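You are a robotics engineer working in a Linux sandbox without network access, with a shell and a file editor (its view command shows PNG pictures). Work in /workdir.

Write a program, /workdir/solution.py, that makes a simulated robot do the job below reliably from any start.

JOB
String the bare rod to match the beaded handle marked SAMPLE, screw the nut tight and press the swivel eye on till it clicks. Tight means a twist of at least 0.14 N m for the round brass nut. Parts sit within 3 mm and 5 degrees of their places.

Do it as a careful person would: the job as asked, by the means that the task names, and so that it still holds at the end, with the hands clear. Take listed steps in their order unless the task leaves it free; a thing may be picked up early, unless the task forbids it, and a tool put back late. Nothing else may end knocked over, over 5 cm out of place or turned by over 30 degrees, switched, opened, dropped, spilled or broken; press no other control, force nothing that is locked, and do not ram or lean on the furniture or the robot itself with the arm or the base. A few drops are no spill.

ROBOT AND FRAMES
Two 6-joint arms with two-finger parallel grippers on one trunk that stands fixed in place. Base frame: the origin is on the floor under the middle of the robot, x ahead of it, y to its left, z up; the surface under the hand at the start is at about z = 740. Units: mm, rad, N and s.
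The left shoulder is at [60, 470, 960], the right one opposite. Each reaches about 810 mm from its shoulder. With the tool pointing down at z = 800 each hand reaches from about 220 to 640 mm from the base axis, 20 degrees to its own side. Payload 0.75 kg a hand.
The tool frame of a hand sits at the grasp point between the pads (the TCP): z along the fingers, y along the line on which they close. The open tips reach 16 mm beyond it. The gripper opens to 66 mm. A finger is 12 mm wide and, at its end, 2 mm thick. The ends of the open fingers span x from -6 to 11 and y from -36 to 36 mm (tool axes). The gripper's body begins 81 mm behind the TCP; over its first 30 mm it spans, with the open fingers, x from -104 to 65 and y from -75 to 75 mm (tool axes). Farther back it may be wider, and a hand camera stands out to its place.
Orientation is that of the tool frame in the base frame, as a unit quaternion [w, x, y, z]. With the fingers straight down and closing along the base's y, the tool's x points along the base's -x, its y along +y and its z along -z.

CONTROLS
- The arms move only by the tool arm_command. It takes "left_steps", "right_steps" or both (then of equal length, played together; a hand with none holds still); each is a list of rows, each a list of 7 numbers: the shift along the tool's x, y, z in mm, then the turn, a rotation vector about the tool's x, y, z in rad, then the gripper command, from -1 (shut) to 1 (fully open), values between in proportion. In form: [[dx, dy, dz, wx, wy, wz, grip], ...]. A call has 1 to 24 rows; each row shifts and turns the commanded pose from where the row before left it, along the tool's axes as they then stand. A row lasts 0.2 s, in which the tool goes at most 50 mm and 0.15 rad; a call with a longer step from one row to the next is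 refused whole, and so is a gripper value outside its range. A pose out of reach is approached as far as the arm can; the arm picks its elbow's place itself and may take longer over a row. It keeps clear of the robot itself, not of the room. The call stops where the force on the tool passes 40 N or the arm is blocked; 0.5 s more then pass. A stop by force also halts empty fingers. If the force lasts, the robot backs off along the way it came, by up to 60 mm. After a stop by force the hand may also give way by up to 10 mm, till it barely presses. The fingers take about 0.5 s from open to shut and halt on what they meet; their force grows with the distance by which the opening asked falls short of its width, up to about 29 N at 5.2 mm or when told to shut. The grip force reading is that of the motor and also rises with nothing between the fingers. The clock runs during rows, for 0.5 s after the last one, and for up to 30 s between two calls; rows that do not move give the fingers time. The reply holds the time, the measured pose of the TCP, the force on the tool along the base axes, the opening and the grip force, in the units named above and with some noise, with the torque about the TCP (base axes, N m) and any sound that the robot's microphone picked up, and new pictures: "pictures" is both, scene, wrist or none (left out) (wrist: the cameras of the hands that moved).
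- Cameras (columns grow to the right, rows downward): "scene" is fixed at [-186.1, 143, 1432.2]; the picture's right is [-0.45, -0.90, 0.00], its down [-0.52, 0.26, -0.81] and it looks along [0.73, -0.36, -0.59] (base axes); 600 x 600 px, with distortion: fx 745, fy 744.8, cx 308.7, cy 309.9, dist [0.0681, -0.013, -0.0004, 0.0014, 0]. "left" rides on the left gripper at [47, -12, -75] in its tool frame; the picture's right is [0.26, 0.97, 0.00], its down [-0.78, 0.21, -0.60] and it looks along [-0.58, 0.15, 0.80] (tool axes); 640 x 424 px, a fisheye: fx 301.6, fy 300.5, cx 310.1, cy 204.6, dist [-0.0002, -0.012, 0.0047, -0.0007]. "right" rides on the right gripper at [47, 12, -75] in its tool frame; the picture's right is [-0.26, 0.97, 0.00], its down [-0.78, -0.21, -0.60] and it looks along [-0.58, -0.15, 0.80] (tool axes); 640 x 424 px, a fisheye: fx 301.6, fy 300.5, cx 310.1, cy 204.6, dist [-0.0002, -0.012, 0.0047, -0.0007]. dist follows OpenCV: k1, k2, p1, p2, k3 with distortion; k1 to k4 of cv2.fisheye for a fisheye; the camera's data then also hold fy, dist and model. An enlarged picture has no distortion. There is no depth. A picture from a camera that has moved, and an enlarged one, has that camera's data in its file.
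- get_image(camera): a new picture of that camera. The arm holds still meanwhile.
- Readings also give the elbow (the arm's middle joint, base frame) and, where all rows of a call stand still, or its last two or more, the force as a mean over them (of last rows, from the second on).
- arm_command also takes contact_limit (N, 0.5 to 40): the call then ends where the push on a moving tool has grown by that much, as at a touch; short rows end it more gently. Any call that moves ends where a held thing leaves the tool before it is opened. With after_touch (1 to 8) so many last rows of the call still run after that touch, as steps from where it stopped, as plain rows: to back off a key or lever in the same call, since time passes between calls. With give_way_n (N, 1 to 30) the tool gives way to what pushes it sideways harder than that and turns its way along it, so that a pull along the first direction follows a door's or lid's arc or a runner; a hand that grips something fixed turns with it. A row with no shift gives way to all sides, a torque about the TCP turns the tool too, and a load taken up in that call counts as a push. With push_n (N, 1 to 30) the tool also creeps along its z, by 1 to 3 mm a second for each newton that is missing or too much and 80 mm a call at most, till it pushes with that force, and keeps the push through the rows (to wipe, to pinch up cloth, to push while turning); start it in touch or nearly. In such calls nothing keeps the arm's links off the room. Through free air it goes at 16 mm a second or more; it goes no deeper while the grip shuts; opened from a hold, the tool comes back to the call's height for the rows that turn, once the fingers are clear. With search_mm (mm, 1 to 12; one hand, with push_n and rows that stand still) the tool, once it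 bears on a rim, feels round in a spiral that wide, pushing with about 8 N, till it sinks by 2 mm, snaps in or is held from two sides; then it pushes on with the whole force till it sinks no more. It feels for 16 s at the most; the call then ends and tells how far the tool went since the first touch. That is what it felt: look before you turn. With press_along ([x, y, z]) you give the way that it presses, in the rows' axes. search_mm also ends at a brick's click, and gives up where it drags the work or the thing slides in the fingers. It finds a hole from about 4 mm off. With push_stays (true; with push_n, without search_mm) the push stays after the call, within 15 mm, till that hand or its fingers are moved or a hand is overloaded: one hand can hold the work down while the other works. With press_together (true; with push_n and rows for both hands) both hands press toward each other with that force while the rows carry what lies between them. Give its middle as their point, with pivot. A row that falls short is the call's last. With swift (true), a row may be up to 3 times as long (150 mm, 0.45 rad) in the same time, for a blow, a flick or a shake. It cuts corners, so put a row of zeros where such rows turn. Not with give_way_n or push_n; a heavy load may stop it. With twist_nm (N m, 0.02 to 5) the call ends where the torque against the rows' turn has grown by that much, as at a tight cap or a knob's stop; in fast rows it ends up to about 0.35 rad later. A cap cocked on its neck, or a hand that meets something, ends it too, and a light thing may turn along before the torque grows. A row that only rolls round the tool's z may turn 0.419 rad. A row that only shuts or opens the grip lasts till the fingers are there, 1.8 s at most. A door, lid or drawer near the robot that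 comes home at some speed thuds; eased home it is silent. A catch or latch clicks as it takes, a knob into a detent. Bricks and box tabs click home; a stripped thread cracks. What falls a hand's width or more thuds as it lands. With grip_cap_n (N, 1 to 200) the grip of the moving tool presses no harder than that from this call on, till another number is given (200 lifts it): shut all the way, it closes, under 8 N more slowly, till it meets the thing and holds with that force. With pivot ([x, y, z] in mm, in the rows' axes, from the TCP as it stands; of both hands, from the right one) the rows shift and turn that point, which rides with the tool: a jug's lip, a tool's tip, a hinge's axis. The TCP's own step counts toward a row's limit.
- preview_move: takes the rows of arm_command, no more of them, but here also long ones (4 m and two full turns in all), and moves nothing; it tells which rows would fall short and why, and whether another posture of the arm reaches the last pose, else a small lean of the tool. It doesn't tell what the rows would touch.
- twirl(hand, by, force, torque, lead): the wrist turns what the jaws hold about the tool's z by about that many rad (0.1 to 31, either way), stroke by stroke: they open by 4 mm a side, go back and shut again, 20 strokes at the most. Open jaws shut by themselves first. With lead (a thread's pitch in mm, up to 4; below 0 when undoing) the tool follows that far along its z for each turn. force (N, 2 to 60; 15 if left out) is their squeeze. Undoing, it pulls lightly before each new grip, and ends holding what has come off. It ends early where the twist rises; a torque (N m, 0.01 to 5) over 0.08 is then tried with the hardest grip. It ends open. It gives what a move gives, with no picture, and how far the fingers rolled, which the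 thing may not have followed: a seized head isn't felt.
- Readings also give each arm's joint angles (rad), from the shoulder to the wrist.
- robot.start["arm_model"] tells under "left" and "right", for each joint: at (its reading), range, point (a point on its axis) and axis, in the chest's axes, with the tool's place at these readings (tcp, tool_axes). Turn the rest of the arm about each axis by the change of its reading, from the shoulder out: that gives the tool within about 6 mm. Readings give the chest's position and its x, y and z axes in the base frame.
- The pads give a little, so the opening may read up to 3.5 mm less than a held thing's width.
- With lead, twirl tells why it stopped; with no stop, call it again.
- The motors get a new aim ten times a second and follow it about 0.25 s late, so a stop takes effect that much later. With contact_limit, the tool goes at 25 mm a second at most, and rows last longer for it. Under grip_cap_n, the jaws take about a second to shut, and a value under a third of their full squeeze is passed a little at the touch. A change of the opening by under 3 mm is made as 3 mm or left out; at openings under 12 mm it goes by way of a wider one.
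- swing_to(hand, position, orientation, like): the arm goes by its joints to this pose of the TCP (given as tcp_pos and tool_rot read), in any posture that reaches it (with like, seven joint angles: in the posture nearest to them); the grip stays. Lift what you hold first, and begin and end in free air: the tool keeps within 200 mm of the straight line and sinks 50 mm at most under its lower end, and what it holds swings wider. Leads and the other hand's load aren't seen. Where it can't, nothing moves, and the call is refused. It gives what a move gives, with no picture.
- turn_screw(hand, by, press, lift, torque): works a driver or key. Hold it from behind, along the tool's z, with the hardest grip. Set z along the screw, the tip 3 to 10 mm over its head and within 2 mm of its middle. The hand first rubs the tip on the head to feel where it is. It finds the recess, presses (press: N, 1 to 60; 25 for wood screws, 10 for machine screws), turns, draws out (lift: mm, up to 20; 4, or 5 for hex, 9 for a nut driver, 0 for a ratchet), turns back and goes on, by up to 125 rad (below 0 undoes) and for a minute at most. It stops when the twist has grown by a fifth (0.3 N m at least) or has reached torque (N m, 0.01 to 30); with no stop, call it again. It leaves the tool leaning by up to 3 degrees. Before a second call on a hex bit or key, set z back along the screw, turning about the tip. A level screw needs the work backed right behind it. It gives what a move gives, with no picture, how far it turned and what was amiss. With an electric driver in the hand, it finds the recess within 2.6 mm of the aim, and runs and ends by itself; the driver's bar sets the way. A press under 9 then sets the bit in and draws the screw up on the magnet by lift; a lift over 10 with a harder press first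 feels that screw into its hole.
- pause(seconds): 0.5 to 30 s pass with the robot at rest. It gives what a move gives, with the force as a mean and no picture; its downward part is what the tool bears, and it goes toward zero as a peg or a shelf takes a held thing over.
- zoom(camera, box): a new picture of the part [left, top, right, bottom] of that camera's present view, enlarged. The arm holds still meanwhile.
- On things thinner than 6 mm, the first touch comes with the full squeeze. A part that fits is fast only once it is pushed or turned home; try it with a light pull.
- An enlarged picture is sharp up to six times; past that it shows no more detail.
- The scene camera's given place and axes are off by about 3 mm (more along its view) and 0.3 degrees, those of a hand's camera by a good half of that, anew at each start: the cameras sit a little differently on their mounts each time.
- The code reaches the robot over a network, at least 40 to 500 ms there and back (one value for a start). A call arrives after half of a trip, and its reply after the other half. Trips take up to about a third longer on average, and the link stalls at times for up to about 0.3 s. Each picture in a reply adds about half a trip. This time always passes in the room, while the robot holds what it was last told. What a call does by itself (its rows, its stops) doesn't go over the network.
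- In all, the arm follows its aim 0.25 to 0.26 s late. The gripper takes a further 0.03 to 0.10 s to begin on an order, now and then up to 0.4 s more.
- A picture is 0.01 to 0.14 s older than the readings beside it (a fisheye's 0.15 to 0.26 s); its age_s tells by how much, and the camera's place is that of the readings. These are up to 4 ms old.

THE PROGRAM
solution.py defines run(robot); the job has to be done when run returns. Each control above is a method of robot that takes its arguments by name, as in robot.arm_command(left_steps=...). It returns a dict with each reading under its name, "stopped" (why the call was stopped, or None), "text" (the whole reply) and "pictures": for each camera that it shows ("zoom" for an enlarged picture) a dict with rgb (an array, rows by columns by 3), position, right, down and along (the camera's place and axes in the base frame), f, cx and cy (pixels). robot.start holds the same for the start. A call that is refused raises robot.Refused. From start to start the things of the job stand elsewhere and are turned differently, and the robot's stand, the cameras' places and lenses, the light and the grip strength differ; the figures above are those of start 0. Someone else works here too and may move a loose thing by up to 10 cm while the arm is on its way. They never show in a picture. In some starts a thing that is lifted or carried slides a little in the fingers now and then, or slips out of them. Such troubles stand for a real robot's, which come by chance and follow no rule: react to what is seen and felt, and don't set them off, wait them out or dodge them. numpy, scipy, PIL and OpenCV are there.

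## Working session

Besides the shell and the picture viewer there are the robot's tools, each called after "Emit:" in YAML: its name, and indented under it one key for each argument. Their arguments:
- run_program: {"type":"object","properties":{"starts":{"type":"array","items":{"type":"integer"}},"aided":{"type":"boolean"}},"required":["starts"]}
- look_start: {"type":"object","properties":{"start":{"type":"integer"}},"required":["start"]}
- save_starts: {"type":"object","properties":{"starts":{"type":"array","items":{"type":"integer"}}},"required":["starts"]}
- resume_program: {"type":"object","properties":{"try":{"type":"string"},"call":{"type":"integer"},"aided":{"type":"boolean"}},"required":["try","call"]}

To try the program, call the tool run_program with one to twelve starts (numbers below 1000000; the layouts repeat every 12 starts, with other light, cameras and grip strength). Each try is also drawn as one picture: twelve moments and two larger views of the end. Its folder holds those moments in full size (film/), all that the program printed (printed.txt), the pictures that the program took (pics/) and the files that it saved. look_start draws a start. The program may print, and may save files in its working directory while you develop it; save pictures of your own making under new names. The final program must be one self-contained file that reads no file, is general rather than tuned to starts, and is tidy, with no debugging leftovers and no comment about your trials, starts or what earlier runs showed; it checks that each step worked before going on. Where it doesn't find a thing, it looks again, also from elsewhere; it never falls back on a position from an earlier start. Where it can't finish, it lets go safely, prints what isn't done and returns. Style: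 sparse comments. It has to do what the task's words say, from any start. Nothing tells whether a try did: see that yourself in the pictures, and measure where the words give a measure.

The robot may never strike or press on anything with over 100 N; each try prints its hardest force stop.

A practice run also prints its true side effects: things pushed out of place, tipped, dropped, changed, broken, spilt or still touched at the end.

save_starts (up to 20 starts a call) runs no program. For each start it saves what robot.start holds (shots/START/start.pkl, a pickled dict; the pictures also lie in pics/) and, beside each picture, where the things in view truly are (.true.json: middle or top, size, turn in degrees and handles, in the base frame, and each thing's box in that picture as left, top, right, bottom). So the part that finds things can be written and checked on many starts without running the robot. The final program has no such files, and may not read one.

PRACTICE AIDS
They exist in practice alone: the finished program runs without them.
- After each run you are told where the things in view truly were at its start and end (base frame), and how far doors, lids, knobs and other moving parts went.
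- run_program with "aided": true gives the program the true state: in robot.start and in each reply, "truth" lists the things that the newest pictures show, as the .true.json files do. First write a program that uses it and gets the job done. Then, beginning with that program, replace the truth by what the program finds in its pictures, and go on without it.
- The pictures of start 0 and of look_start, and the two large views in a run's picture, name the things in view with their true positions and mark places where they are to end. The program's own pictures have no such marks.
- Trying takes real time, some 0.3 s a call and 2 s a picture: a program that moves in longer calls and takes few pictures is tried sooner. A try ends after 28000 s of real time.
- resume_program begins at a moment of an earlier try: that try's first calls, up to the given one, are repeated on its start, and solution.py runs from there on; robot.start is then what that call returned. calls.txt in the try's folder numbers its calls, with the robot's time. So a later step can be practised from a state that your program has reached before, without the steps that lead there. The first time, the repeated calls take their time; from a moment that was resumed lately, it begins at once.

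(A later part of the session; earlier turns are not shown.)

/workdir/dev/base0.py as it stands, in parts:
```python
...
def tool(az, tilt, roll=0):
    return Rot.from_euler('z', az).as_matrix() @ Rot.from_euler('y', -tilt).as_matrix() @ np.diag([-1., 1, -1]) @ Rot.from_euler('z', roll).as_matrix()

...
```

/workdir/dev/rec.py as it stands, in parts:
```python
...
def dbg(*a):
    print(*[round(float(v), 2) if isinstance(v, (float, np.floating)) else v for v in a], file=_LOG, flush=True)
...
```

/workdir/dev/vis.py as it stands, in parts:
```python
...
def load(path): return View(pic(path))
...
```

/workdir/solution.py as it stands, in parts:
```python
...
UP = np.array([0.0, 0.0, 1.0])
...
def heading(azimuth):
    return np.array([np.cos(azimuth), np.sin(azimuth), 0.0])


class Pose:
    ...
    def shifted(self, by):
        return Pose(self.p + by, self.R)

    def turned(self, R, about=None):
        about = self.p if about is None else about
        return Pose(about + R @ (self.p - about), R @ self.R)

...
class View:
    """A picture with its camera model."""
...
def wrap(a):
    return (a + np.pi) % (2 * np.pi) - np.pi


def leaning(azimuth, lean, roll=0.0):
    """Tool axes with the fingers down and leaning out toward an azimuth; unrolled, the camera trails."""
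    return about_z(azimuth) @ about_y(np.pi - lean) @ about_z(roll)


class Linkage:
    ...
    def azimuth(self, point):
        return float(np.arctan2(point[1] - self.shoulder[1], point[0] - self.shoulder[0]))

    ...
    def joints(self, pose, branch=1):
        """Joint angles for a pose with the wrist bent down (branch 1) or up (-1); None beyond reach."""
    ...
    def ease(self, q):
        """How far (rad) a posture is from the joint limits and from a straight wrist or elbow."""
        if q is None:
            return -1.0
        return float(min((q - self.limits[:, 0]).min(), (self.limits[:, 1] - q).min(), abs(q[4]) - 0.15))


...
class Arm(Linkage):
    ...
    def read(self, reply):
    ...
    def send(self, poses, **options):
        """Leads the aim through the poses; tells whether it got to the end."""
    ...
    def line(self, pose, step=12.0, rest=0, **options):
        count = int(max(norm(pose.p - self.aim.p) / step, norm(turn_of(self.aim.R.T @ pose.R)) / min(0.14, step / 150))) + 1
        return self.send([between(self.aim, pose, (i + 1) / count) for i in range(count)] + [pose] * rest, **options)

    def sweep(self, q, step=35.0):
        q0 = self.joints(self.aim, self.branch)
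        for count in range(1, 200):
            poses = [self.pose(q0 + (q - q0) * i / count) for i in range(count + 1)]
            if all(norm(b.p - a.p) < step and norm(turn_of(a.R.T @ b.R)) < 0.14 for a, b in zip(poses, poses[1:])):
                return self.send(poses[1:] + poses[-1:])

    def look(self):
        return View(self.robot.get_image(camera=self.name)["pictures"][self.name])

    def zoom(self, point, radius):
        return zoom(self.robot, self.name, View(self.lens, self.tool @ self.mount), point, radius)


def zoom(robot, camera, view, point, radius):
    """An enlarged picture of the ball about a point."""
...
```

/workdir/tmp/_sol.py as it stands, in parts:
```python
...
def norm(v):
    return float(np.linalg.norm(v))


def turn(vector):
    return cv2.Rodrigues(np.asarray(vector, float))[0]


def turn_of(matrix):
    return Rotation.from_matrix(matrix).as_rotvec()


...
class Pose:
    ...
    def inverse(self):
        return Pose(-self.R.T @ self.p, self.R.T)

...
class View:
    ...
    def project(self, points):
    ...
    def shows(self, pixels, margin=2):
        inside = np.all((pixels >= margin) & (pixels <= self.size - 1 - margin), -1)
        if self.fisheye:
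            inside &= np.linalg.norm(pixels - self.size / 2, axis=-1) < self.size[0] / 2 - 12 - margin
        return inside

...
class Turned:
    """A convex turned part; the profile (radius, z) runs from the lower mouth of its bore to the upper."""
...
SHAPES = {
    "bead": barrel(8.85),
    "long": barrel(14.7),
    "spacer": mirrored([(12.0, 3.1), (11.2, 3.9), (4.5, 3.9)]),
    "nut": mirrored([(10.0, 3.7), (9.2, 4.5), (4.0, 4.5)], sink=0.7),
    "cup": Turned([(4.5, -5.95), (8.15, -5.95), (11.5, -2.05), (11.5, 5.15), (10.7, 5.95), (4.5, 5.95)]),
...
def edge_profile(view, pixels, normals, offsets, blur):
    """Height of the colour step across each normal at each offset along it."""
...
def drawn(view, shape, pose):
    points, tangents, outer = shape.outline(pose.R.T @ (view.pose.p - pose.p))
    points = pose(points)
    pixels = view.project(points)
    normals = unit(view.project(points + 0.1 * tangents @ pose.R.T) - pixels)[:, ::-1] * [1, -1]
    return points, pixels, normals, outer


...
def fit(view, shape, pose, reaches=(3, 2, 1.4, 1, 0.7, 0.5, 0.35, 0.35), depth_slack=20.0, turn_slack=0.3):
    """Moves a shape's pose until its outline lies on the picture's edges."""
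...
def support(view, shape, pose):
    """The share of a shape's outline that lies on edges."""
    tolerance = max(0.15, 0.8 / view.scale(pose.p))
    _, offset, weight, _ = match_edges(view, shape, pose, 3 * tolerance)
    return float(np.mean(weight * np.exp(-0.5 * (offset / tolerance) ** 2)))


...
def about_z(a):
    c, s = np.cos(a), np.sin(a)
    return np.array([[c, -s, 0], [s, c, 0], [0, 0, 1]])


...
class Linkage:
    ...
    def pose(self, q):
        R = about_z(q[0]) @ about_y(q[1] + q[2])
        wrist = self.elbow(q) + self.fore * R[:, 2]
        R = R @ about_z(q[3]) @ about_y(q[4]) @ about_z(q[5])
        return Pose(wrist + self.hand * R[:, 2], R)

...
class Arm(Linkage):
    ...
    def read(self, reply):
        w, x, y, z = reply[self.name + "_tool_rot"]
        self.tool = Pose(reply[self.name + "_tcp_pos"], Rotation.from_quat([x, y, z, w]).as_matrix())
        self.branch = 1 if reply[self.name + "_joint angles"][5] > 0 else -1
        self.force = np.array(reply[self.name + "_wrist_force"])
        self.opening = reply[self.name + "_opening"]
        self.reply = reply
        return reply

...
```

View /workdir/tmp/a.png

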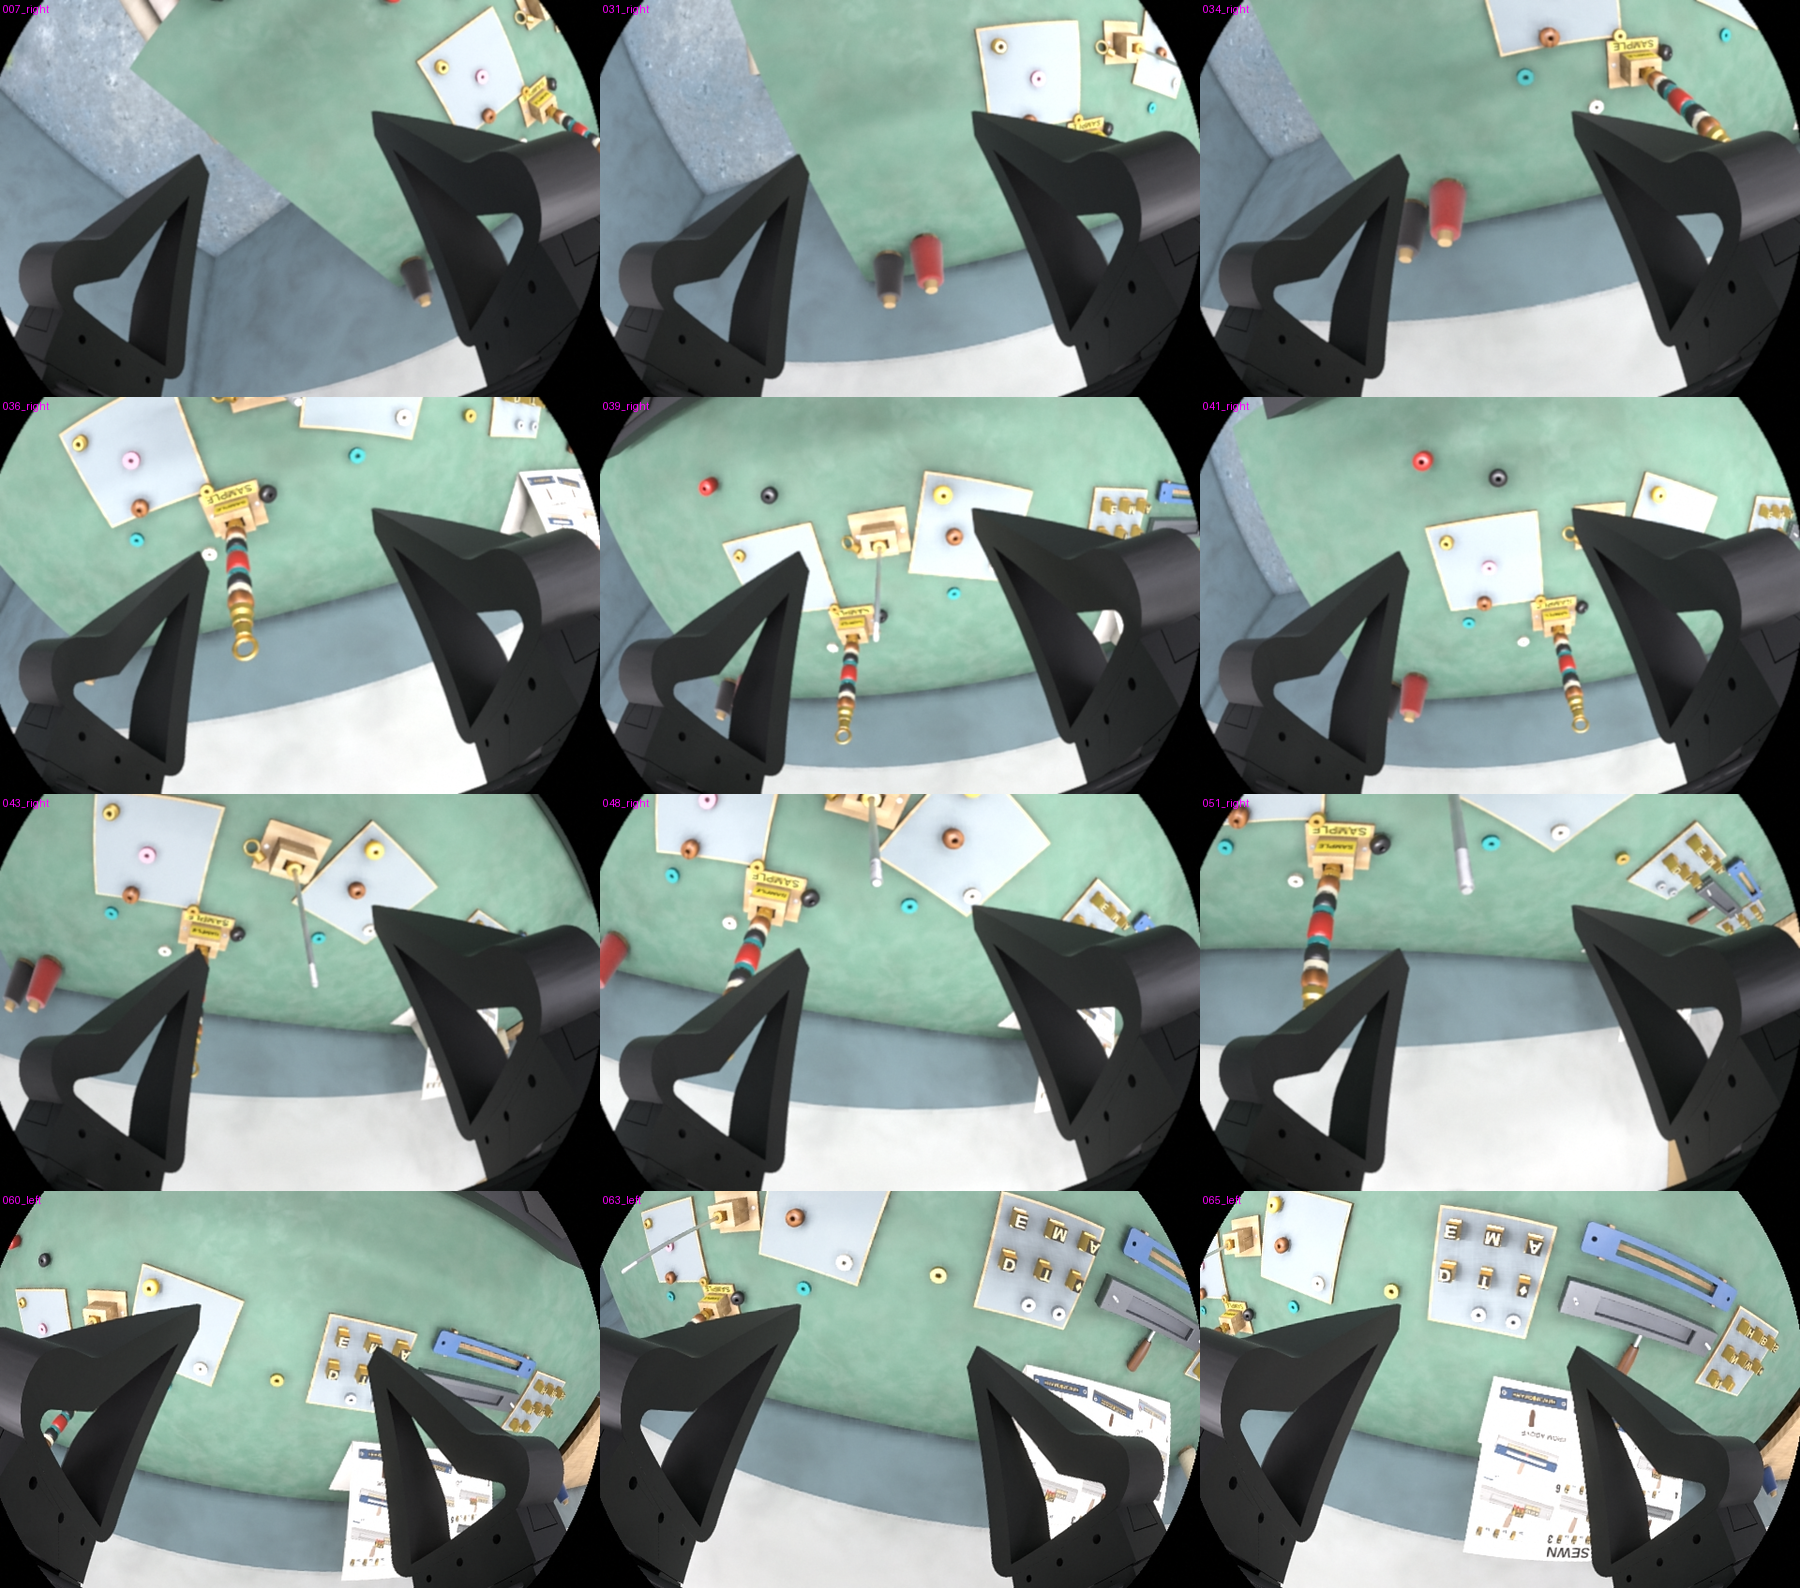

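View /workdir/tmp/b.png

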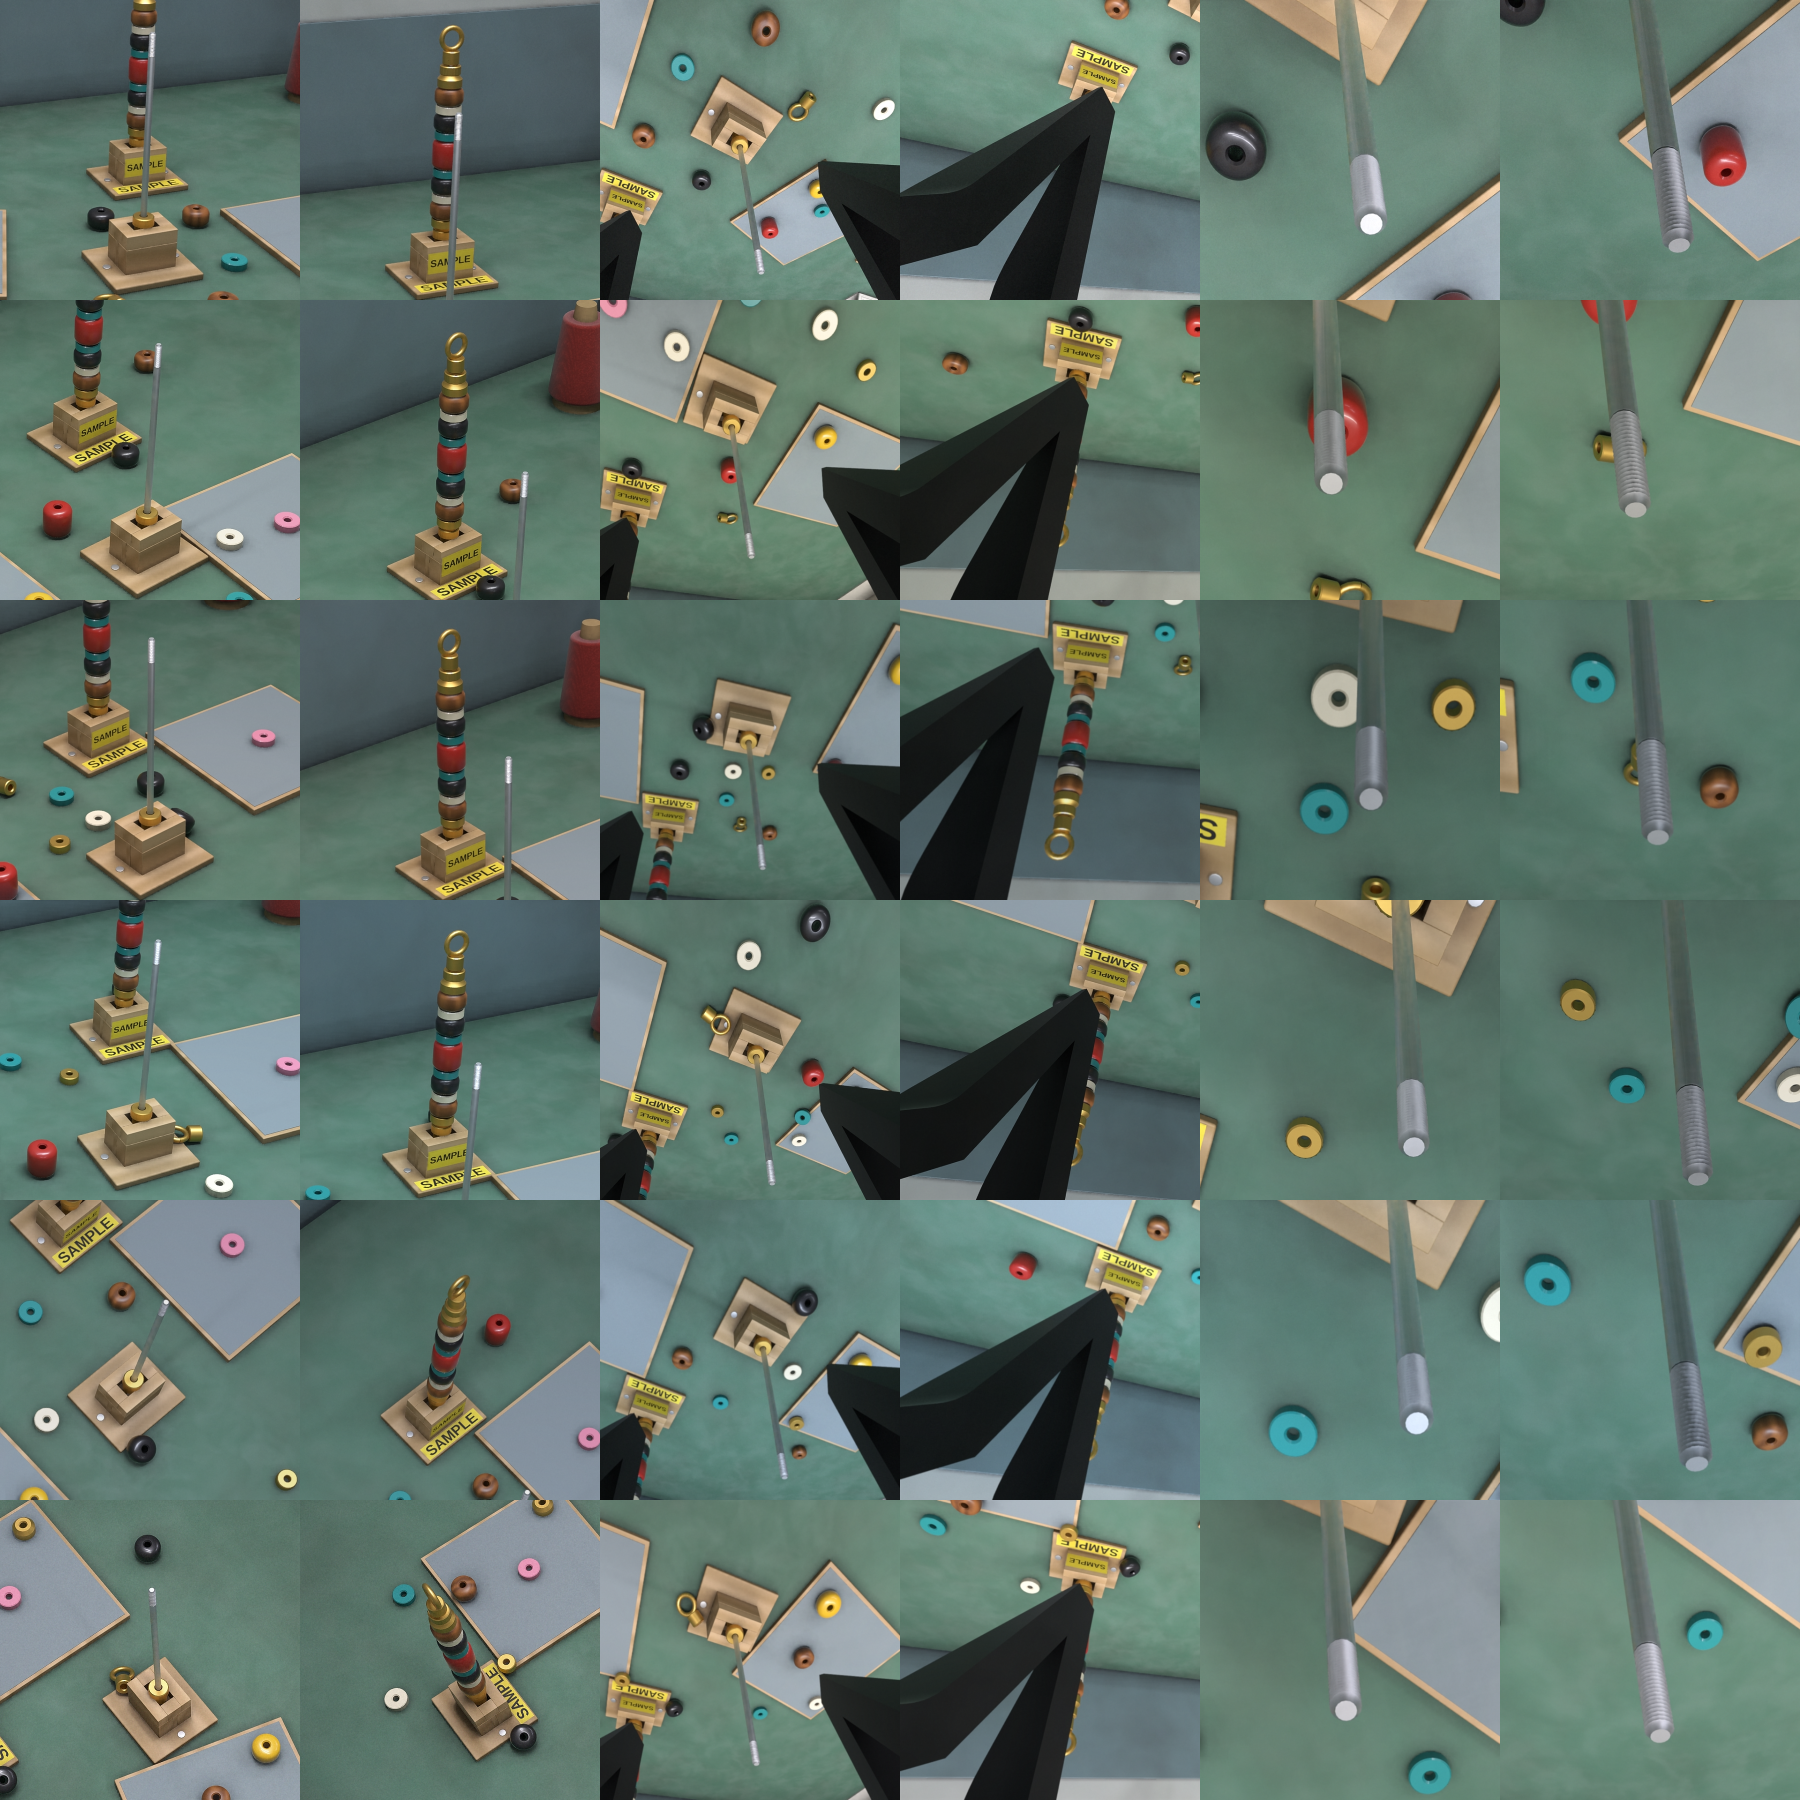

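```bash
cd /workdir && cat >> dev/vis.py <<'E'
KINDS={'brass end cup':('cup','brass'),'brown bead':('bead','brown'),'black bead':('bead','black'),'yellow bead':('bead','yellow'),'long red bead':('long','red'),'cream spacer':('spacer','cream'),'teal spacer':('spacer','teal'),'pink spacer':('spacer','pink'),'round brass nut':('nut','brass'),'swivel eye':('eye','brass')}
def truth_of(d):
    T={}
    for n,name,kw,r in pickle.load(open(d+'/log.pkl','rb')):
        for t in r.get('truth') or []:
            if not any(k[0]==t['name'] and norm(np.array(k[1])-t['centre'])<5 for k in T): T[t['name'],tuple(t['centre'])]=t
    return list(T.values())
def pics_of(d):
    """(file, camera, last reading) for each picture after the start"""
    fs=[f for f in sorted(glob.glob(d+'/pics/*.png'),key=lambda f:int(os.path.basename(f).split('_')[0])) if '/000_' not in f]; out=[]; last=None
    for n,name,kw,r in pickle.load(open(d+'/log.pkl','rb')):
        if 'right_tcp_pos' in r: last=r
        if name in ('zoom','get_image') and len(out)<len(fs): out.append((fs[len(out)],kw['camera'],dict(last,n=n)))
    return out
E
cat > tmp/t4.py <<'E'
import sys; sys.path.insert(0,'dev')
from vis import *
class Group:
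    free_turns=3
    def __init__(s,items,origin,eye):
        P=[];T=[]
        for sh,po in items:
            p,t,o=sh.outline(po.R.T@(eye-po.p)); P.append(po(p[o][::2])-origin); T.append(t[o][::2]@po.R.T)
        s.P=np.vstack(P); s.T=np.vstack(T)
    def outline(s,eye): return s.P,s.T,np.ones(len(s.P),bool)
res={}
rodshape=Turned([(0,-150),(3,-150),(3,-1),(2,0),(0,0)],bore=0)
for d in sorted(glob.glob('runs/005*')):
    T=truth_of(d); print(d)
    for f,cam,r in pics_of(d):
        if cam=='scene' or 'zoom' in f: continue
        v=load(f); items=[]
        dark=cv2.erode((v.rgb.max(2)<85).astype('uint8'),np.ones((3,3))); n,lab,st,_=cv2.connectedComponentsWithStats(dark); fing=cv2.dilate(((st[lab,4]>1500)&(lab>0)).astype('uint8'),np.ones((15,15)))
        for t in T:
            c=np.array(t['centre']); u=v.project(c)
            if t['name'] in KINDS and t['tilt'] in (0,180) and v.shows(u,15) and not fing[int(u[1]),int(u[0])]:
                items.append((SHAPES[KINDS[t['name']][0]],Pose(c,turn([np.radians(t['tilt']),0,0]))))
        if len(items)<5: continue
        o=np.mean([p.p for _,p in items],0); g=Group(items,o,v.pose.p); C=[]
        for dx in range(-24,25,4):
            for dy in range(-24,25,4):
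              for dz in (-8,0,8):
                p=Pose(o+[dx,dy,dz]); _,px,nn,_=drawn(v,g,p); h=edge_profile(v,px,nn,np.zeros(1),2); C.append((-np.mean(h/(h+20)),dx,dy,dz))
        best=max((fit(v,g,Pose(o+c[1:]),(6,6,5,4,3,3,2,2,1,1),turn_slack=.1) for c in sorted(C)[:8]),key=lambda p:support(v,g,p))
        E=Pose(o)@best.inverse()   # read -> true
        tcp=np.array(r[cam+'_tcp_pos']); az=np.arctan2(tcp[1]-(470 if cam=='left' else -470),tcp[0]-60); Z=about_z(az)
        res[f]=(E.p,E.R,support(v,g,best))
        print('  ',f[-13:-4],len(items),round(support(v,g,best),2),'az %.2f r %d'%(az,np.hypot(tcp[0]-60,tcp[1]-(470 if cam=='left' else -470))),'dp(r,t,z)',((E(tcp)-tcp)@Z).round(1),'rot',(np.degrees(turn_of(E.R))@Z).round(1))
pickle.dump(res,open('tmp/E.pkl','wb'))
E
python3 tmp/t4.py
```

```text
runs/005_start1
   037_right 10 0.83 az 0.90 r 422 dp(r,t,z) [0.6 1.1 0.7] rot [-0.3  1.2  1.3]
   040_right 7 0.76 az 0.50 r 280 dp(r,t,z) [-1.8  1.  -0.4] rot [-0.1  0.7  1.3]
   042_right 7 0.84 az 0.78 r 442 dp(r,t,z) [-2.5 -3.  -2.5] rot [-0.2  0.9  1.4]
   046_right 5 0.88 az 0.78 r 569 dp(r,t,z) [-4.9 -2.1 -2.4] rot [-0.3  0.6  1.4]
   /058_left 10 0.88 az -0.90 r 417 dp(r,t,z) [-2.6  1.1 -5. ] rot [-0.1  0.4 -1.3]
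   /061_left 5 0.91 az -0.70 r 516 dp(r,t,z) [-4.  -1.5 -7.4] rot [ 0.8 -0.2 -1.3]
runs/005_start10
   038_right 13 0.8 az 0.90 r 424 dp(r,t,z) [5.7 4.4 0.5] rot [-0.5 -1.7  0.5]
   040_right 11 0.78 az 0.50 r 281 dp(r,t,z) [ 0.5  1.9 -0.9] rot [-0.5 -2.1  0.6]
   043_right 7 0.84 az 0.64 r 383 dp(r,t,z) [0.6 4.8 0.5] rot [-0.7 -2.4  0.6]
   047_right 6 0.85 az 0.64 r 502 dp(r,t,z) [1.7 5.  1.1] rot [-0.7 -2.1  0.5]
   /059_left 7 0.73 az -0.90 r 418 dp(r,t,z) [-11.6  -6.9  -2. ] rot [-3.  -1.2 -1.7]
runs/005_start11
   031_right 5 0.72 az -0.31 r 379 dp(r,t,z) [8.5 8.4 3.8] rot [-3.7  2.5  0.3]
   036_right 7 0.78 az 0.55 r 520 dp(r,t,z) [ 3.6 -0.1 -2.1] rot [-3.   1.2  0.2]
   039_right 10 0.81 az 0.90 r 424 dp(r,t,z) [ 4.1 -3.5 -2.6] rot [-3.2  1.4  0.3]
   041_right 10 0.85 az 0.50 r 282 dp(r,t,z) [ 3.2 -2.3 -2.2] rot [-3.2  1.   0.5]
   043_right 11 0.45 az 0.46 r 333 dp(r,t,z) [ -4.4 -11.4 -12.4] rot [-1.  -0.7  0.9]
   048_right 7 0.78 az 0.46 r 449 dp(r,t,z) [ 3.3  0.3 -2.4] rot [-3.1  1.2  0.9]
   055_right 7 0.82 az 0.46 r 391 dp(r,t,z) [ 4.4  0.4 -2.7] rot [-2.9  1.1  0.9]
   /063_left 5 0.88 az -0.70 r 517 dp(r,t,z) [-1.  -0.6  1.5] rot [-2.1 -0.6  0.6]
runs/005_start2
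   035_right 6 0.35 az 0.55 r 519 dp(r,t,z) [-28.5 -34.9   6.3] rot [ 2.7 -0.4  0.9]
   037_right 11 0.41 az 0.90 r 424 dp(r,t,z) [-27.2 -30.8   4.8] rot [ 1.5 -0.7  0.6]
   040_right 8 0.5 az 0.50 r 281 dp(r,t,z) [-29.1 -25.7 -17.1] rot [ 0.5 -1.4  0.8]
   042_right 9 0.33 az 0.64 r 382 dp(r,t,z) [-35.1 -37.8 -20.4] rot [ 2.4 -1.8  1.8]
   046_right 7 0.42 az 0.64 r 502 dp(r,t,z) [ -7.8 -23.5   4.3] rot [0.6 3.2 1.1]
   053_right 7 0.4 az 0.64 r 446 dp(r,t,z) [ -4.5 -33.9   7. ] rot [1.9 4.  2.2]
   /058_left 6 0.6 az -0.90 r 417 dp(r,t,z) [17.7 -0.  10.1] rot [-2.3  0.2  1.8]
runs/005_start4
   033_right 5 0.26 az -0.30 r 377 dp(r,t,z) [-29.8 -16.4   6. ] rot [-2.4 -4.2 -0.6]
   038_right 7 0.35 az 0.55 r 517 dp(r,t,z) [ -1.9 -23.3  15. ] rot [ 1.   2.9 -1.9]
   041_right 8 0.15 az 0.90 r 424 dp(r,t,z) [-24.6 -22.4 -20.8] rot [-1.  -3.7 -0.8]
   043_right 6 0.16 az 0.50 r 281 dp(r,t,z) [-29.5 -20.3 -14.4] rot [ 1.1 -1.  -0.5]
   046_right 9 0.15 az 0.78 r 446 dp(r,t,z) [-0.   0.9  0.5] rot [-0.7  0.2 -1.1]
   050_right 8 0.43 az 0.78 r 568 dp(r,t,z) [-23.2 -30.5 -15.8] rot [ 1.  -2.1 -1.4]
   057_right 8 0.45 az 0.78 r 511 dp(r,t,z) [-31.7  -3.1 -22.7] rot [-3.3 -3.7 -1.7]
   /062_left 6 0.47 az -0.90 r 417 dp(r,t,z) [ 13.9 -28.4  -5.6] rot [ 0.4 -0.1 -1. ]
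   /065_left 7 0.53 az -0.70 r 517 dp(r,t,z) [ 11.6 -20.    5.4] rot [-0.2  0.3 -1.3]
   /068_left 6 0.34 az -0.40 r 403 dp(r,t,z) [ 14.9 -41.3  34.4] rot [2.6 3.2 1.6]
runs/005_start8
   036_right 9 0.73 az 0.55 r 515 dp(r,t,z) [2.5 3.4 3.7] rot [ 0.1 -0.5 -0.3]
   039_right 8 0.8 az 0.90 r 423 dp(r,t,z) [-0.6  3.2  2.7] rot [ 0.2 -1.4  0. ]
   041_right 9 0.76 az 0.50 r 281 dp(r,t,z) [2.4 5.9 3.3] rot [-0.3 -0.6 -0.2]
   043_right 9 0.79 az 0.64 r 382 dp(r,t,z) [-4.1  1.3  2.8] rot [ 0.4 -1.4  0.1]
   048_right 7 0.75 az 0.64 r 502 dp(r,t,z) [7.4 6.2 1.9] rot [-0.2  0.7 -0.4]
   051_right 5 0.67 az 0.64 r 505 dp(r,t,z) [-2.2  2.9  2.5] rot [ 0.2 -1.1 -0.3]
   055_right 8 0.76 az 0.64 r 446 dp(r,t,z) [-2.3  2.4  3.9] rot [ 0.3 -1.  -0.1]
   /063_left 7 0.8 az -0.70 r 516 dp(r,t,z) [-5.1  1.6  0.7] rot [-2.1  0.1  0.9]
```

```bash
cd /workdir && python3 - <<'E'
s=open('tmp/t4.py').read()
s=s.replace('''        for dx in range(-24,25,4):
            for dy in range(-24,25,4):
              for dz in (-8,0,8):
                p=Pose(o+[dx,dy,dz]);''','''        tcp=np.array(r[cam+'_tcp_pos']); mk=lambda c:Pose(o).turned(turn(np.array(c)/100),tcp)
        for dx in np.arange(-16,16.1,1.3):
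            for dy in np.arange(-16,16.1,1.3):
              for dz in (-6,-4,-2,0,2,4,6):
                p=mk([dx,dy,dz]);''').replace('Pose(o+c[1:])','mk(c[1:])').replace("glob.glob('runs/005*')","glob.glob(sys.argv[1])").replace("open('tmp/E.pkl','wb')","open(sys.argv[2],'wb')")
open('tmp/t4.py','w').write(s)
E
python3 tmp/t4.py 'runs/005*' tmp/E5.pkl | sed -n '/start2/,/start8/p'
cat > dev/e4.py <<'E'
def run(robot):
    L, R = Arm(robot, 'left'), Arm(robot, 'right')
    rng = np.random.default_rng(1)
    for a in (L, R): a.line(a.aim.shifted(UP * max(0, 1060 - a.aim.p[2]) - 60 * heading(a.azimuth(a.aim.p))), 30)
    L.sweep(L.joints(Pose([320, 580, 1080], leaning(0.4, 0))))
    n = 0
    sc = View(robot.start['pictures']['scene'])
    R.sweep(R.joints(Pose([280, -300, 1080], leaning(0.6, 0))))
    while n < 36:
        low = n >= 14
        p = np.array([rng.uniform(260, 330), rng.uniform(-380, -180), rng.uniform(830, 950)]) if low else np.array([rng.uniform(280, 500), rng.uniform(-350, -50), 1065])
        az = R.azimuth(p); side = rng.uniform(-1.2, 1.2); lean = rng.uniform(0, 0.5)
        to = np.array([500, -50, 0]) - p
        q = R.joints(Pose(p, leaning(az + side, lean, wrap(az + side - np.arctan2(to[1], to[0]) + rng.uniform(-0.6, 0.6) * (1 if low else 3)))))
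        if R.ease(q) < 0.25 or abs(q[3]) > 1.2 or abs(q[5]) > 2.5: continue
        if n == 14: R.sweep(R.joints(Pose([280, -300, 1080], leaning(0.6, 0))))
        assert R.sweep(q); R.look(); n += 1
        if n <= 14 and n % 2:
            robot.get_image(camera='scene')
    dbg('swing test')
    for P in (Pose([300, -350, 900], leaning(0.5, 0.1)),) * 2:
        x, y, z, w = Rotation.from_matrix(P.R).as_quat()
        r = R.read(robot.swing_to(hand='right', position=list(map(float, P.p)), orientation=[float(v) for v in (w, x, y, z)]))
        dbg(r['t'], R.tool.p, r['right_joint angles']); R.aim = P
    R.line(P.shifted(UP * 60), 30); dbg(R.tool.p); R.line(P, 30); dbg(R.tool.p)
    dbg(robot.preview_move(right_steps=[[0, 0, 0, 0, 0, 0, 1]])['text'])
    dbg(robot.preview_move(right_steps=[[-500, 0, 0, 0, 0, 0, 1]])['text'])
    R.grip = -1; R.line(Pose([300, -400, 775], P.R), 20, rest=2); dbg(R.tool.p, R.force)
    for lim in (3, 6, 10):
        a = R.line(Pose([300, -400, 745], P.R), 3, contact_limit=lim); dbg(lim, a, R.tool.p, R.force, robot.t)
        R.line(R.aim, rest=2); dbg(R.tool.p, R.force)
        R.line(Pose([300, -400, 795], P.R), 20); R.line(Pose([300, -400, 775], P.R), 10); dbg(R.tool.p, R.force)
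    R.send([R.aim] * 10, push_n=5); dbg('push', R.tool.p, R.force, robot.t)
    R.send([R.aim] * 3); dbg('after', R.tool.p, R.force, robot.t)
    R.aim = R.tool
    R.line(Pose([300, -400, 795], P.R), 20); R.line(Pose([300, -400, 775], P.R), 10); dbg(R.tool.p, R.force)
    for g in (1, 0, -0.3, -0.6):
        R.grip = g; R.send([R.aim]); dbg(g, R.opening, robot.t); R.zoom(R.tool([0, 0, 5]), 45)
E
cat src/*.py dev/e4.py dev/rec.py > solution.py
```

```text
runs/005_start2
   035_right 6 0.75 az 0.55 r 519 dp(r,t,z) [-4.   0.4 -1. ] rot [-3.4  4.   0.5]
   037_right 11 0.78 az 0.90 r 424 dp(r,t,z) [-4.6 -3.5  2.5] rot [-3.2  3.3  0.6]
   040_right 8 0.86 az 0.50 r 281 dp(r,t,z) [-4.9 -5.6  3.3] rot [-3.2  3.   1. ]
   042_right 9 0.79 az 0.64 r 382 dp(r,t,z) [-6.4 -5.9 -0.4] rot [-3.2  3.2  1. ]
   046_right 7 0.84 az 0.64 r 502 dp(r,t,z) [-10.4  -5.1  -3.1] rot [-3.3  2.5  1.1]
   053_right 7 0.89 az 0.64 r 446 dp(r,t,z) [-7.4 -4.3 -6.5] rot [-3.3  2.8  1.5]
   /058_left 6 0.79 az -0.90 r 417 dp(r,t,z) [ 2.2 -0.8 -0.9] rot [-2.9 -2.   2.6]
runs/005_start4
   033_right 5 0.66 az -0.30 r 377 dp(r,t,z) [ 2.1 -0.2 -0.1] rot [-4.4  3.  -2.3]
   038_right 7 0.87 az 0.55 r 517 dp(r,t,z) [ 1.1 -4.9 -5. ] rot [-3.2  3.  -2.9]
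   041_right 8 0.85 az 0.90 r 424 dp(r,t,z) [ -3.3 -10.   -3.4] rot [-4.   2.8 -2.7]
   043_right 6 0.83 az 0.50 r 281 dp(r,t,z) [ 0.5 -9.5 -2.4] rot [-4.2  2.9 -2.4]
   046_right 9 0.79 az 0.78 r 446 dp(r,t,z) [-1.1 -7.  -6.7] rot [-3.3  2.6 -2. ]
   050_right 8 0.88 az 0.78 r 568 dp(r,t,z) [-2.5 -6.2 -6.7] rot [-3.1  2.3 -3.1]
   057_right 8 0.89 az 0.78 r 511 dp(r,t,z) [-1.2 -6.4 -8.7] rot [-2.4  2.4 -1.8]
   /062_left 6 0.87 az -0.90 r 417 dp(r,t,z) [-0.4 -5.6  5.4] rot [-3.5 -1.9 -2.1]
   /065_left 7 0.81 az -0.70 r 517 dp(r,t,z) [-6.1 -6.4  2.3] rot [-2.3 -2.7 -2. ]
   /068_left 6 0.84 az -0.40 r 403 dp(r,t,z) [-3.  -5.6  6.4] rot [-3.  -2.  -1.7]
runs/005_start8
```

Emit:
run_program:
  starts: [2,4]
  aided: true

```text
start 2: the program ran to its end; ended at 122 s after 115 calls; force stops 0; side effects: none; picture: runs/006_start2/film.png
truly, at the start (base frame, mm): brass end cup middle [343.0, 77.0, 746.0], turned 125.0 degrees; brown bead middle [280.0, -179.0, 749.0], turned -138.0 degrees; cream spacer middle [599.0, -13.0, 752.0], turned 162.0 degrees; black bead middle [342.0, -168.0, 749.0], turned -20.0 degrees; teal spacer middle [553.0, -36.0, 750.0], turned 98.0 degrees; long red bead middle [477.0, -74.0, 755.0], turned -153.0 degrees; teal spacer middle [649.0, -118.0, 744.0], turned 97.0 degrees; black bead middle [730.0, -302.0, 749.0], turned 12.0 degrees; cream spacer middle [391.0, -213.0, 744.0], turned 14.0 degrees; brown bead middle [402.0, 155.0, 749.0], turned 11.0 degrees; brass end cup middle [456.0, -440.0, 754.0], turned 89.0 degrees; round brass nut middle [600.0, -165.0, 744.0], turned -104.0 degrees; swivel eye middle [466.0, -219.0, 749.0], turned 165.0 degrees; bare handle rod middle [465.0, -170.0, 860.0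], turned -90.0 degrees; yellow bead middle [486.0, 7.0, 757.0], turned 83.0 degrees; letter e type block middle [445.0, 243.0, 764.0], turned -90.0 degrees
truly, at the end (base frame, mm): brass end cup middle [343.0, 77.0, 746.0], turned 125.0 degrees; brown bead middle [280.0, -179.0, 749.0], turned -138.0 degrees; cream spacer middle [599.0, -13.0, 752.0], turned 162.0 degrees; black bead middle [342.0, -168.0, 749.0], turned -20.0 degrees; teal spacer middle [553.0, -36.0, 750.0], turned 98.0 degrees; long red bead middle [477.0, -74.0, 755.0], turned -153.0 degrees; teal spacer middle [649.0, -118.0, 744.0], turned 97.0 degrees; black bead middle [730.0, -302.0, 749.0], turned 12.0 degrees; cream spacer middle [391.0, -213.0, 744.0], turned 14.0 degrees; brown bead middle [402.0, 155.0, 749.0], turned 11.0 degrees; brass end cup middle [456.0, -440.0, 754.0], turned 89.0 degrees; round brass nut middle [600.0, -165.0, 744.0], turned -104.0 degrees; swivel eye middle [466.0, -219.0, 749.0], turned 165.0 degrees; pink spacer middle [518.0, -381.0, 752.0], turned 89.0 degrees; bead board middle [518.0, -381.0, 744.0], turned -91.0 degrees; bare handle rod middle [465.0, -170.0, 860.0], turned -90.0 degrees

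start 4: the program ran to its end; ended at 170 s after 115 calls; force stops 0; side effects: none; picture: runs/006_start4/film.png
truly, at the start (base frame, mm): brass end cup middle [572.0, 72.0, 754.0], turned 160.0 degrees; brown bead middle [548.0, -139.0, 749.0], turned 154.0 degrees; cream spacer middle [561.0, 233.0, 750.0], turned -105.0 degrees; black bead middle [414.0, -41.0, 752.0], turned -86.0 degrees; teal spacer middle [597.0, -57.0, 744.0], turned 138.0 degrees; long red bead middle [681.0, -279.0, 755.0], turned -70.0 degrees; teal spacer middle [420.0, 270.0, 744.0], turned 158.0 degrees; black bead middle [557.0, -395.0, 749.0], turned -108.0 degrees; cream spacer middle [498.0, 9.0, 744.0], turned 87.0 degrees; brown bead middle [636.0, 131.0, 749.0], turned -96.0 degrees; brass end cup middle [455.0, -325.0, 754.0], turned 90.0 degrees; round brass nut middle [298.0, -131.0, 744.0], turned 38.0 degrees; swivel eye middle [252.0, 68.0, 746.0], turned 103.0 degrees; yellow bead middle [441.0, 77.0, 757.0], turned 91.0 degrees; letter e type block middle [445.0, 343.0, 764.0], turned -90.0 degrees; bead board middle [500.0, 139.0, 744.0], turned -89.0 degrees
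truly, at the end (base frame, mm): brass end cup middle [572.0, 72.0, 754.0], turned 160.0 degrees; brown bead middle [548.0, -139.0, 749.0], turned 154.0 degrees; cream spacer middle [561.0, 233.0, 750.0], turned -105.0 degrees; black bead middle [414.0, -41.0, 752.0], turned -86.0 degrees; teal spacer middle [597.0, -57.0, 744.0], turned 138.0 degrees; long red bead middle [681.0, -279.0, 755.0], turned -70.0 degrees; teal spacer middle [420.0, 270.0, 744.0], turned 158.0 degrees; black bead middle [557.0, -395.0, 749.0], turned -108.0 degrees; cream spacer middle [498.0, 9.0, 744.0], turned 87.0 degrees; brown bead middle [636.0, 131.0, 749.0], turned -96.0 degrees; brass end cup middle [455.0, -325.0, 754.0], turned 90.0 degrees; round brass nut middle [298.0, -131.0, 744.0], turned 38.0 degrees; swivel eye middle [252.0, 68.0, 746.0], turned 103.0 degrees; pink spacer middle [515.0, -265.0, 752.0], turned 90.0 degrees; bead board middle [515.0, -265.0, 744.0], turned -90.0 degrees; blue clamp frame middle [415.0, 650.0, 756.0], turned -90.0 degrees
```

```bash
cd /workdir && cat runs/006_start2/trace.txt | cut -c1-330; grep -v '#' runs/006_start4/trace.txt | cut -c1-200 | tail -22; python3 tmp/t4.py 'runs/006*' tmp/E6.pkl > tmp/o.txt
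```

```text
swing test
89.8 [ 299.5 -350.1  895.2] [0.463, -0.18, 0.0, 2.36, 0.002, 0.878, -0.044]
90.5 [ 299.1 -349.8  895.3] [0.463, -0.182, 0.0, 2.36, 0.005, 0.88, -0.044]
[ 297.2 -351.7  950.2]
[ 298.8 -351.1  899.8]
  # 89 preview_move every row is in reach
every row is in reach
  # 90 preview_move right hand would fall short: row 1 (row 1: the arm is stretched; short by 165.0 mm and 0.0 rad; no clear posture reaches the last pose from here)
right hand would fall short: row 1 (row 1: the arm is stretched; short by 165.0 mm and 0.0 rad; no clear posture reaches the last pose from here)
[ 300.2 -399.   775.1] [-0.1  1.   3.4]
  # 92 arm_command stopped in row 8 (right hand): the force on the tool changed by as much as was asked; the commanded pose now lies on the row's line, as far along as the tool got
3 False [ 298.9 -400.4  758.1] [ 0.1 -0.9 -2. ] 97.5
[ 299.4 -400.2  758.1] [3.8 0.9 3.6]
[ 300.6 -400.2  777.4] [1.5 1.3 4. ]
  # 96 arm_command stopped in row 9 (right hand): the force on the tool changed by as much as was asked; the commanded pose now lies on the row's line, as far along as the tool got
6 False [ 300.4 -400.7  758.2] [-1.2 -1.   9.6] 103.2
[ 300.4 -400.7  758.3] [-0.4 -1.1  7.7]
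[ 301.  -400.4  777.4] [-2.  -0.3  2.8]
  # 100 arm_command stopped in row 9 (right hand): the force on the tool changed by as much as was asked; the commanded pose now lies on the row's line, as far along as the tool got
10 False [ 301.5 -400.1  758.1] [ 0.3  0.9 -0.3] 108.9
[ 301.2 -400.1  758.1] [ 0.5 -0.3 -0.2]
[ 299.6 -400.3  777.7] [-0.2 -1.4  3.4]
push [ 299.7 -400.   768. ] [-0.8 -0.5  3.7] 114.7
after [ 299.7 -400.   767.9] [-1.3  0.3  3.6] 115.9
[ 300.6 -399.6  775. ] [-0.5  0.5  3.1]
1 65.9 119.1
0 33.0 120.1
-0.3 22.9 121.2
-0.6 12.8 122.2
real 103.56 cpu 1.12
[ 295.5 -350.9  950.5]
[ 299.5 -349.3  901.2]
every row is in reach
right hand would fall short: row 1 (row 1: the arm is stretched; short by 165.0 mm and 0.0 rad; no clear posture reaches the last pose from here)
[ 300.2 -399.9  775.9] [1.2 0.5 3.9]
3 False [ 299.1 -400.5  757. ] [ 1.2 -0.1 -1.2] 135.9
[ 298.9 -400.5  757. ] [ 0.8  0.  -0.3]
[ 298.7 -400.3  776.2] [-1.3 -0.5  4. ]
6 False [ 298.4 -400.1  757.2] [ 0.2 -0.2 -0.6] 143.2
[ 298.3 -400.1  757.2] [ 0.6 -0.3  0.2]
[ 298.9 -400.5  775.5] [-1.9 -0.6  3.1]
10 False [ 299.5 -400.5  757. ] [ 0.5 -0.6  2.8] 150.4
[ 299.5 -400.4  757.1] [-0.3 -0.2  0.1]
[ 300.4 -399.5  777.2] [0.5 0.1 3.1]
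push [ 300.5 -399.4  767.5] [ 0.  -0.1  4.2] 157.7
after [ 300.5 -399.4  767.5] [-0.3 -0.5  3.6] 159.2
[ 300.4 -399.9  774.7] [-0.2  0.9  3.5]
1 65.5 163.5
0 32.6 165.4
-0.3 23.6 167.3
-0.6 13.7 169.3
real 130.34 cpu 1.17
```

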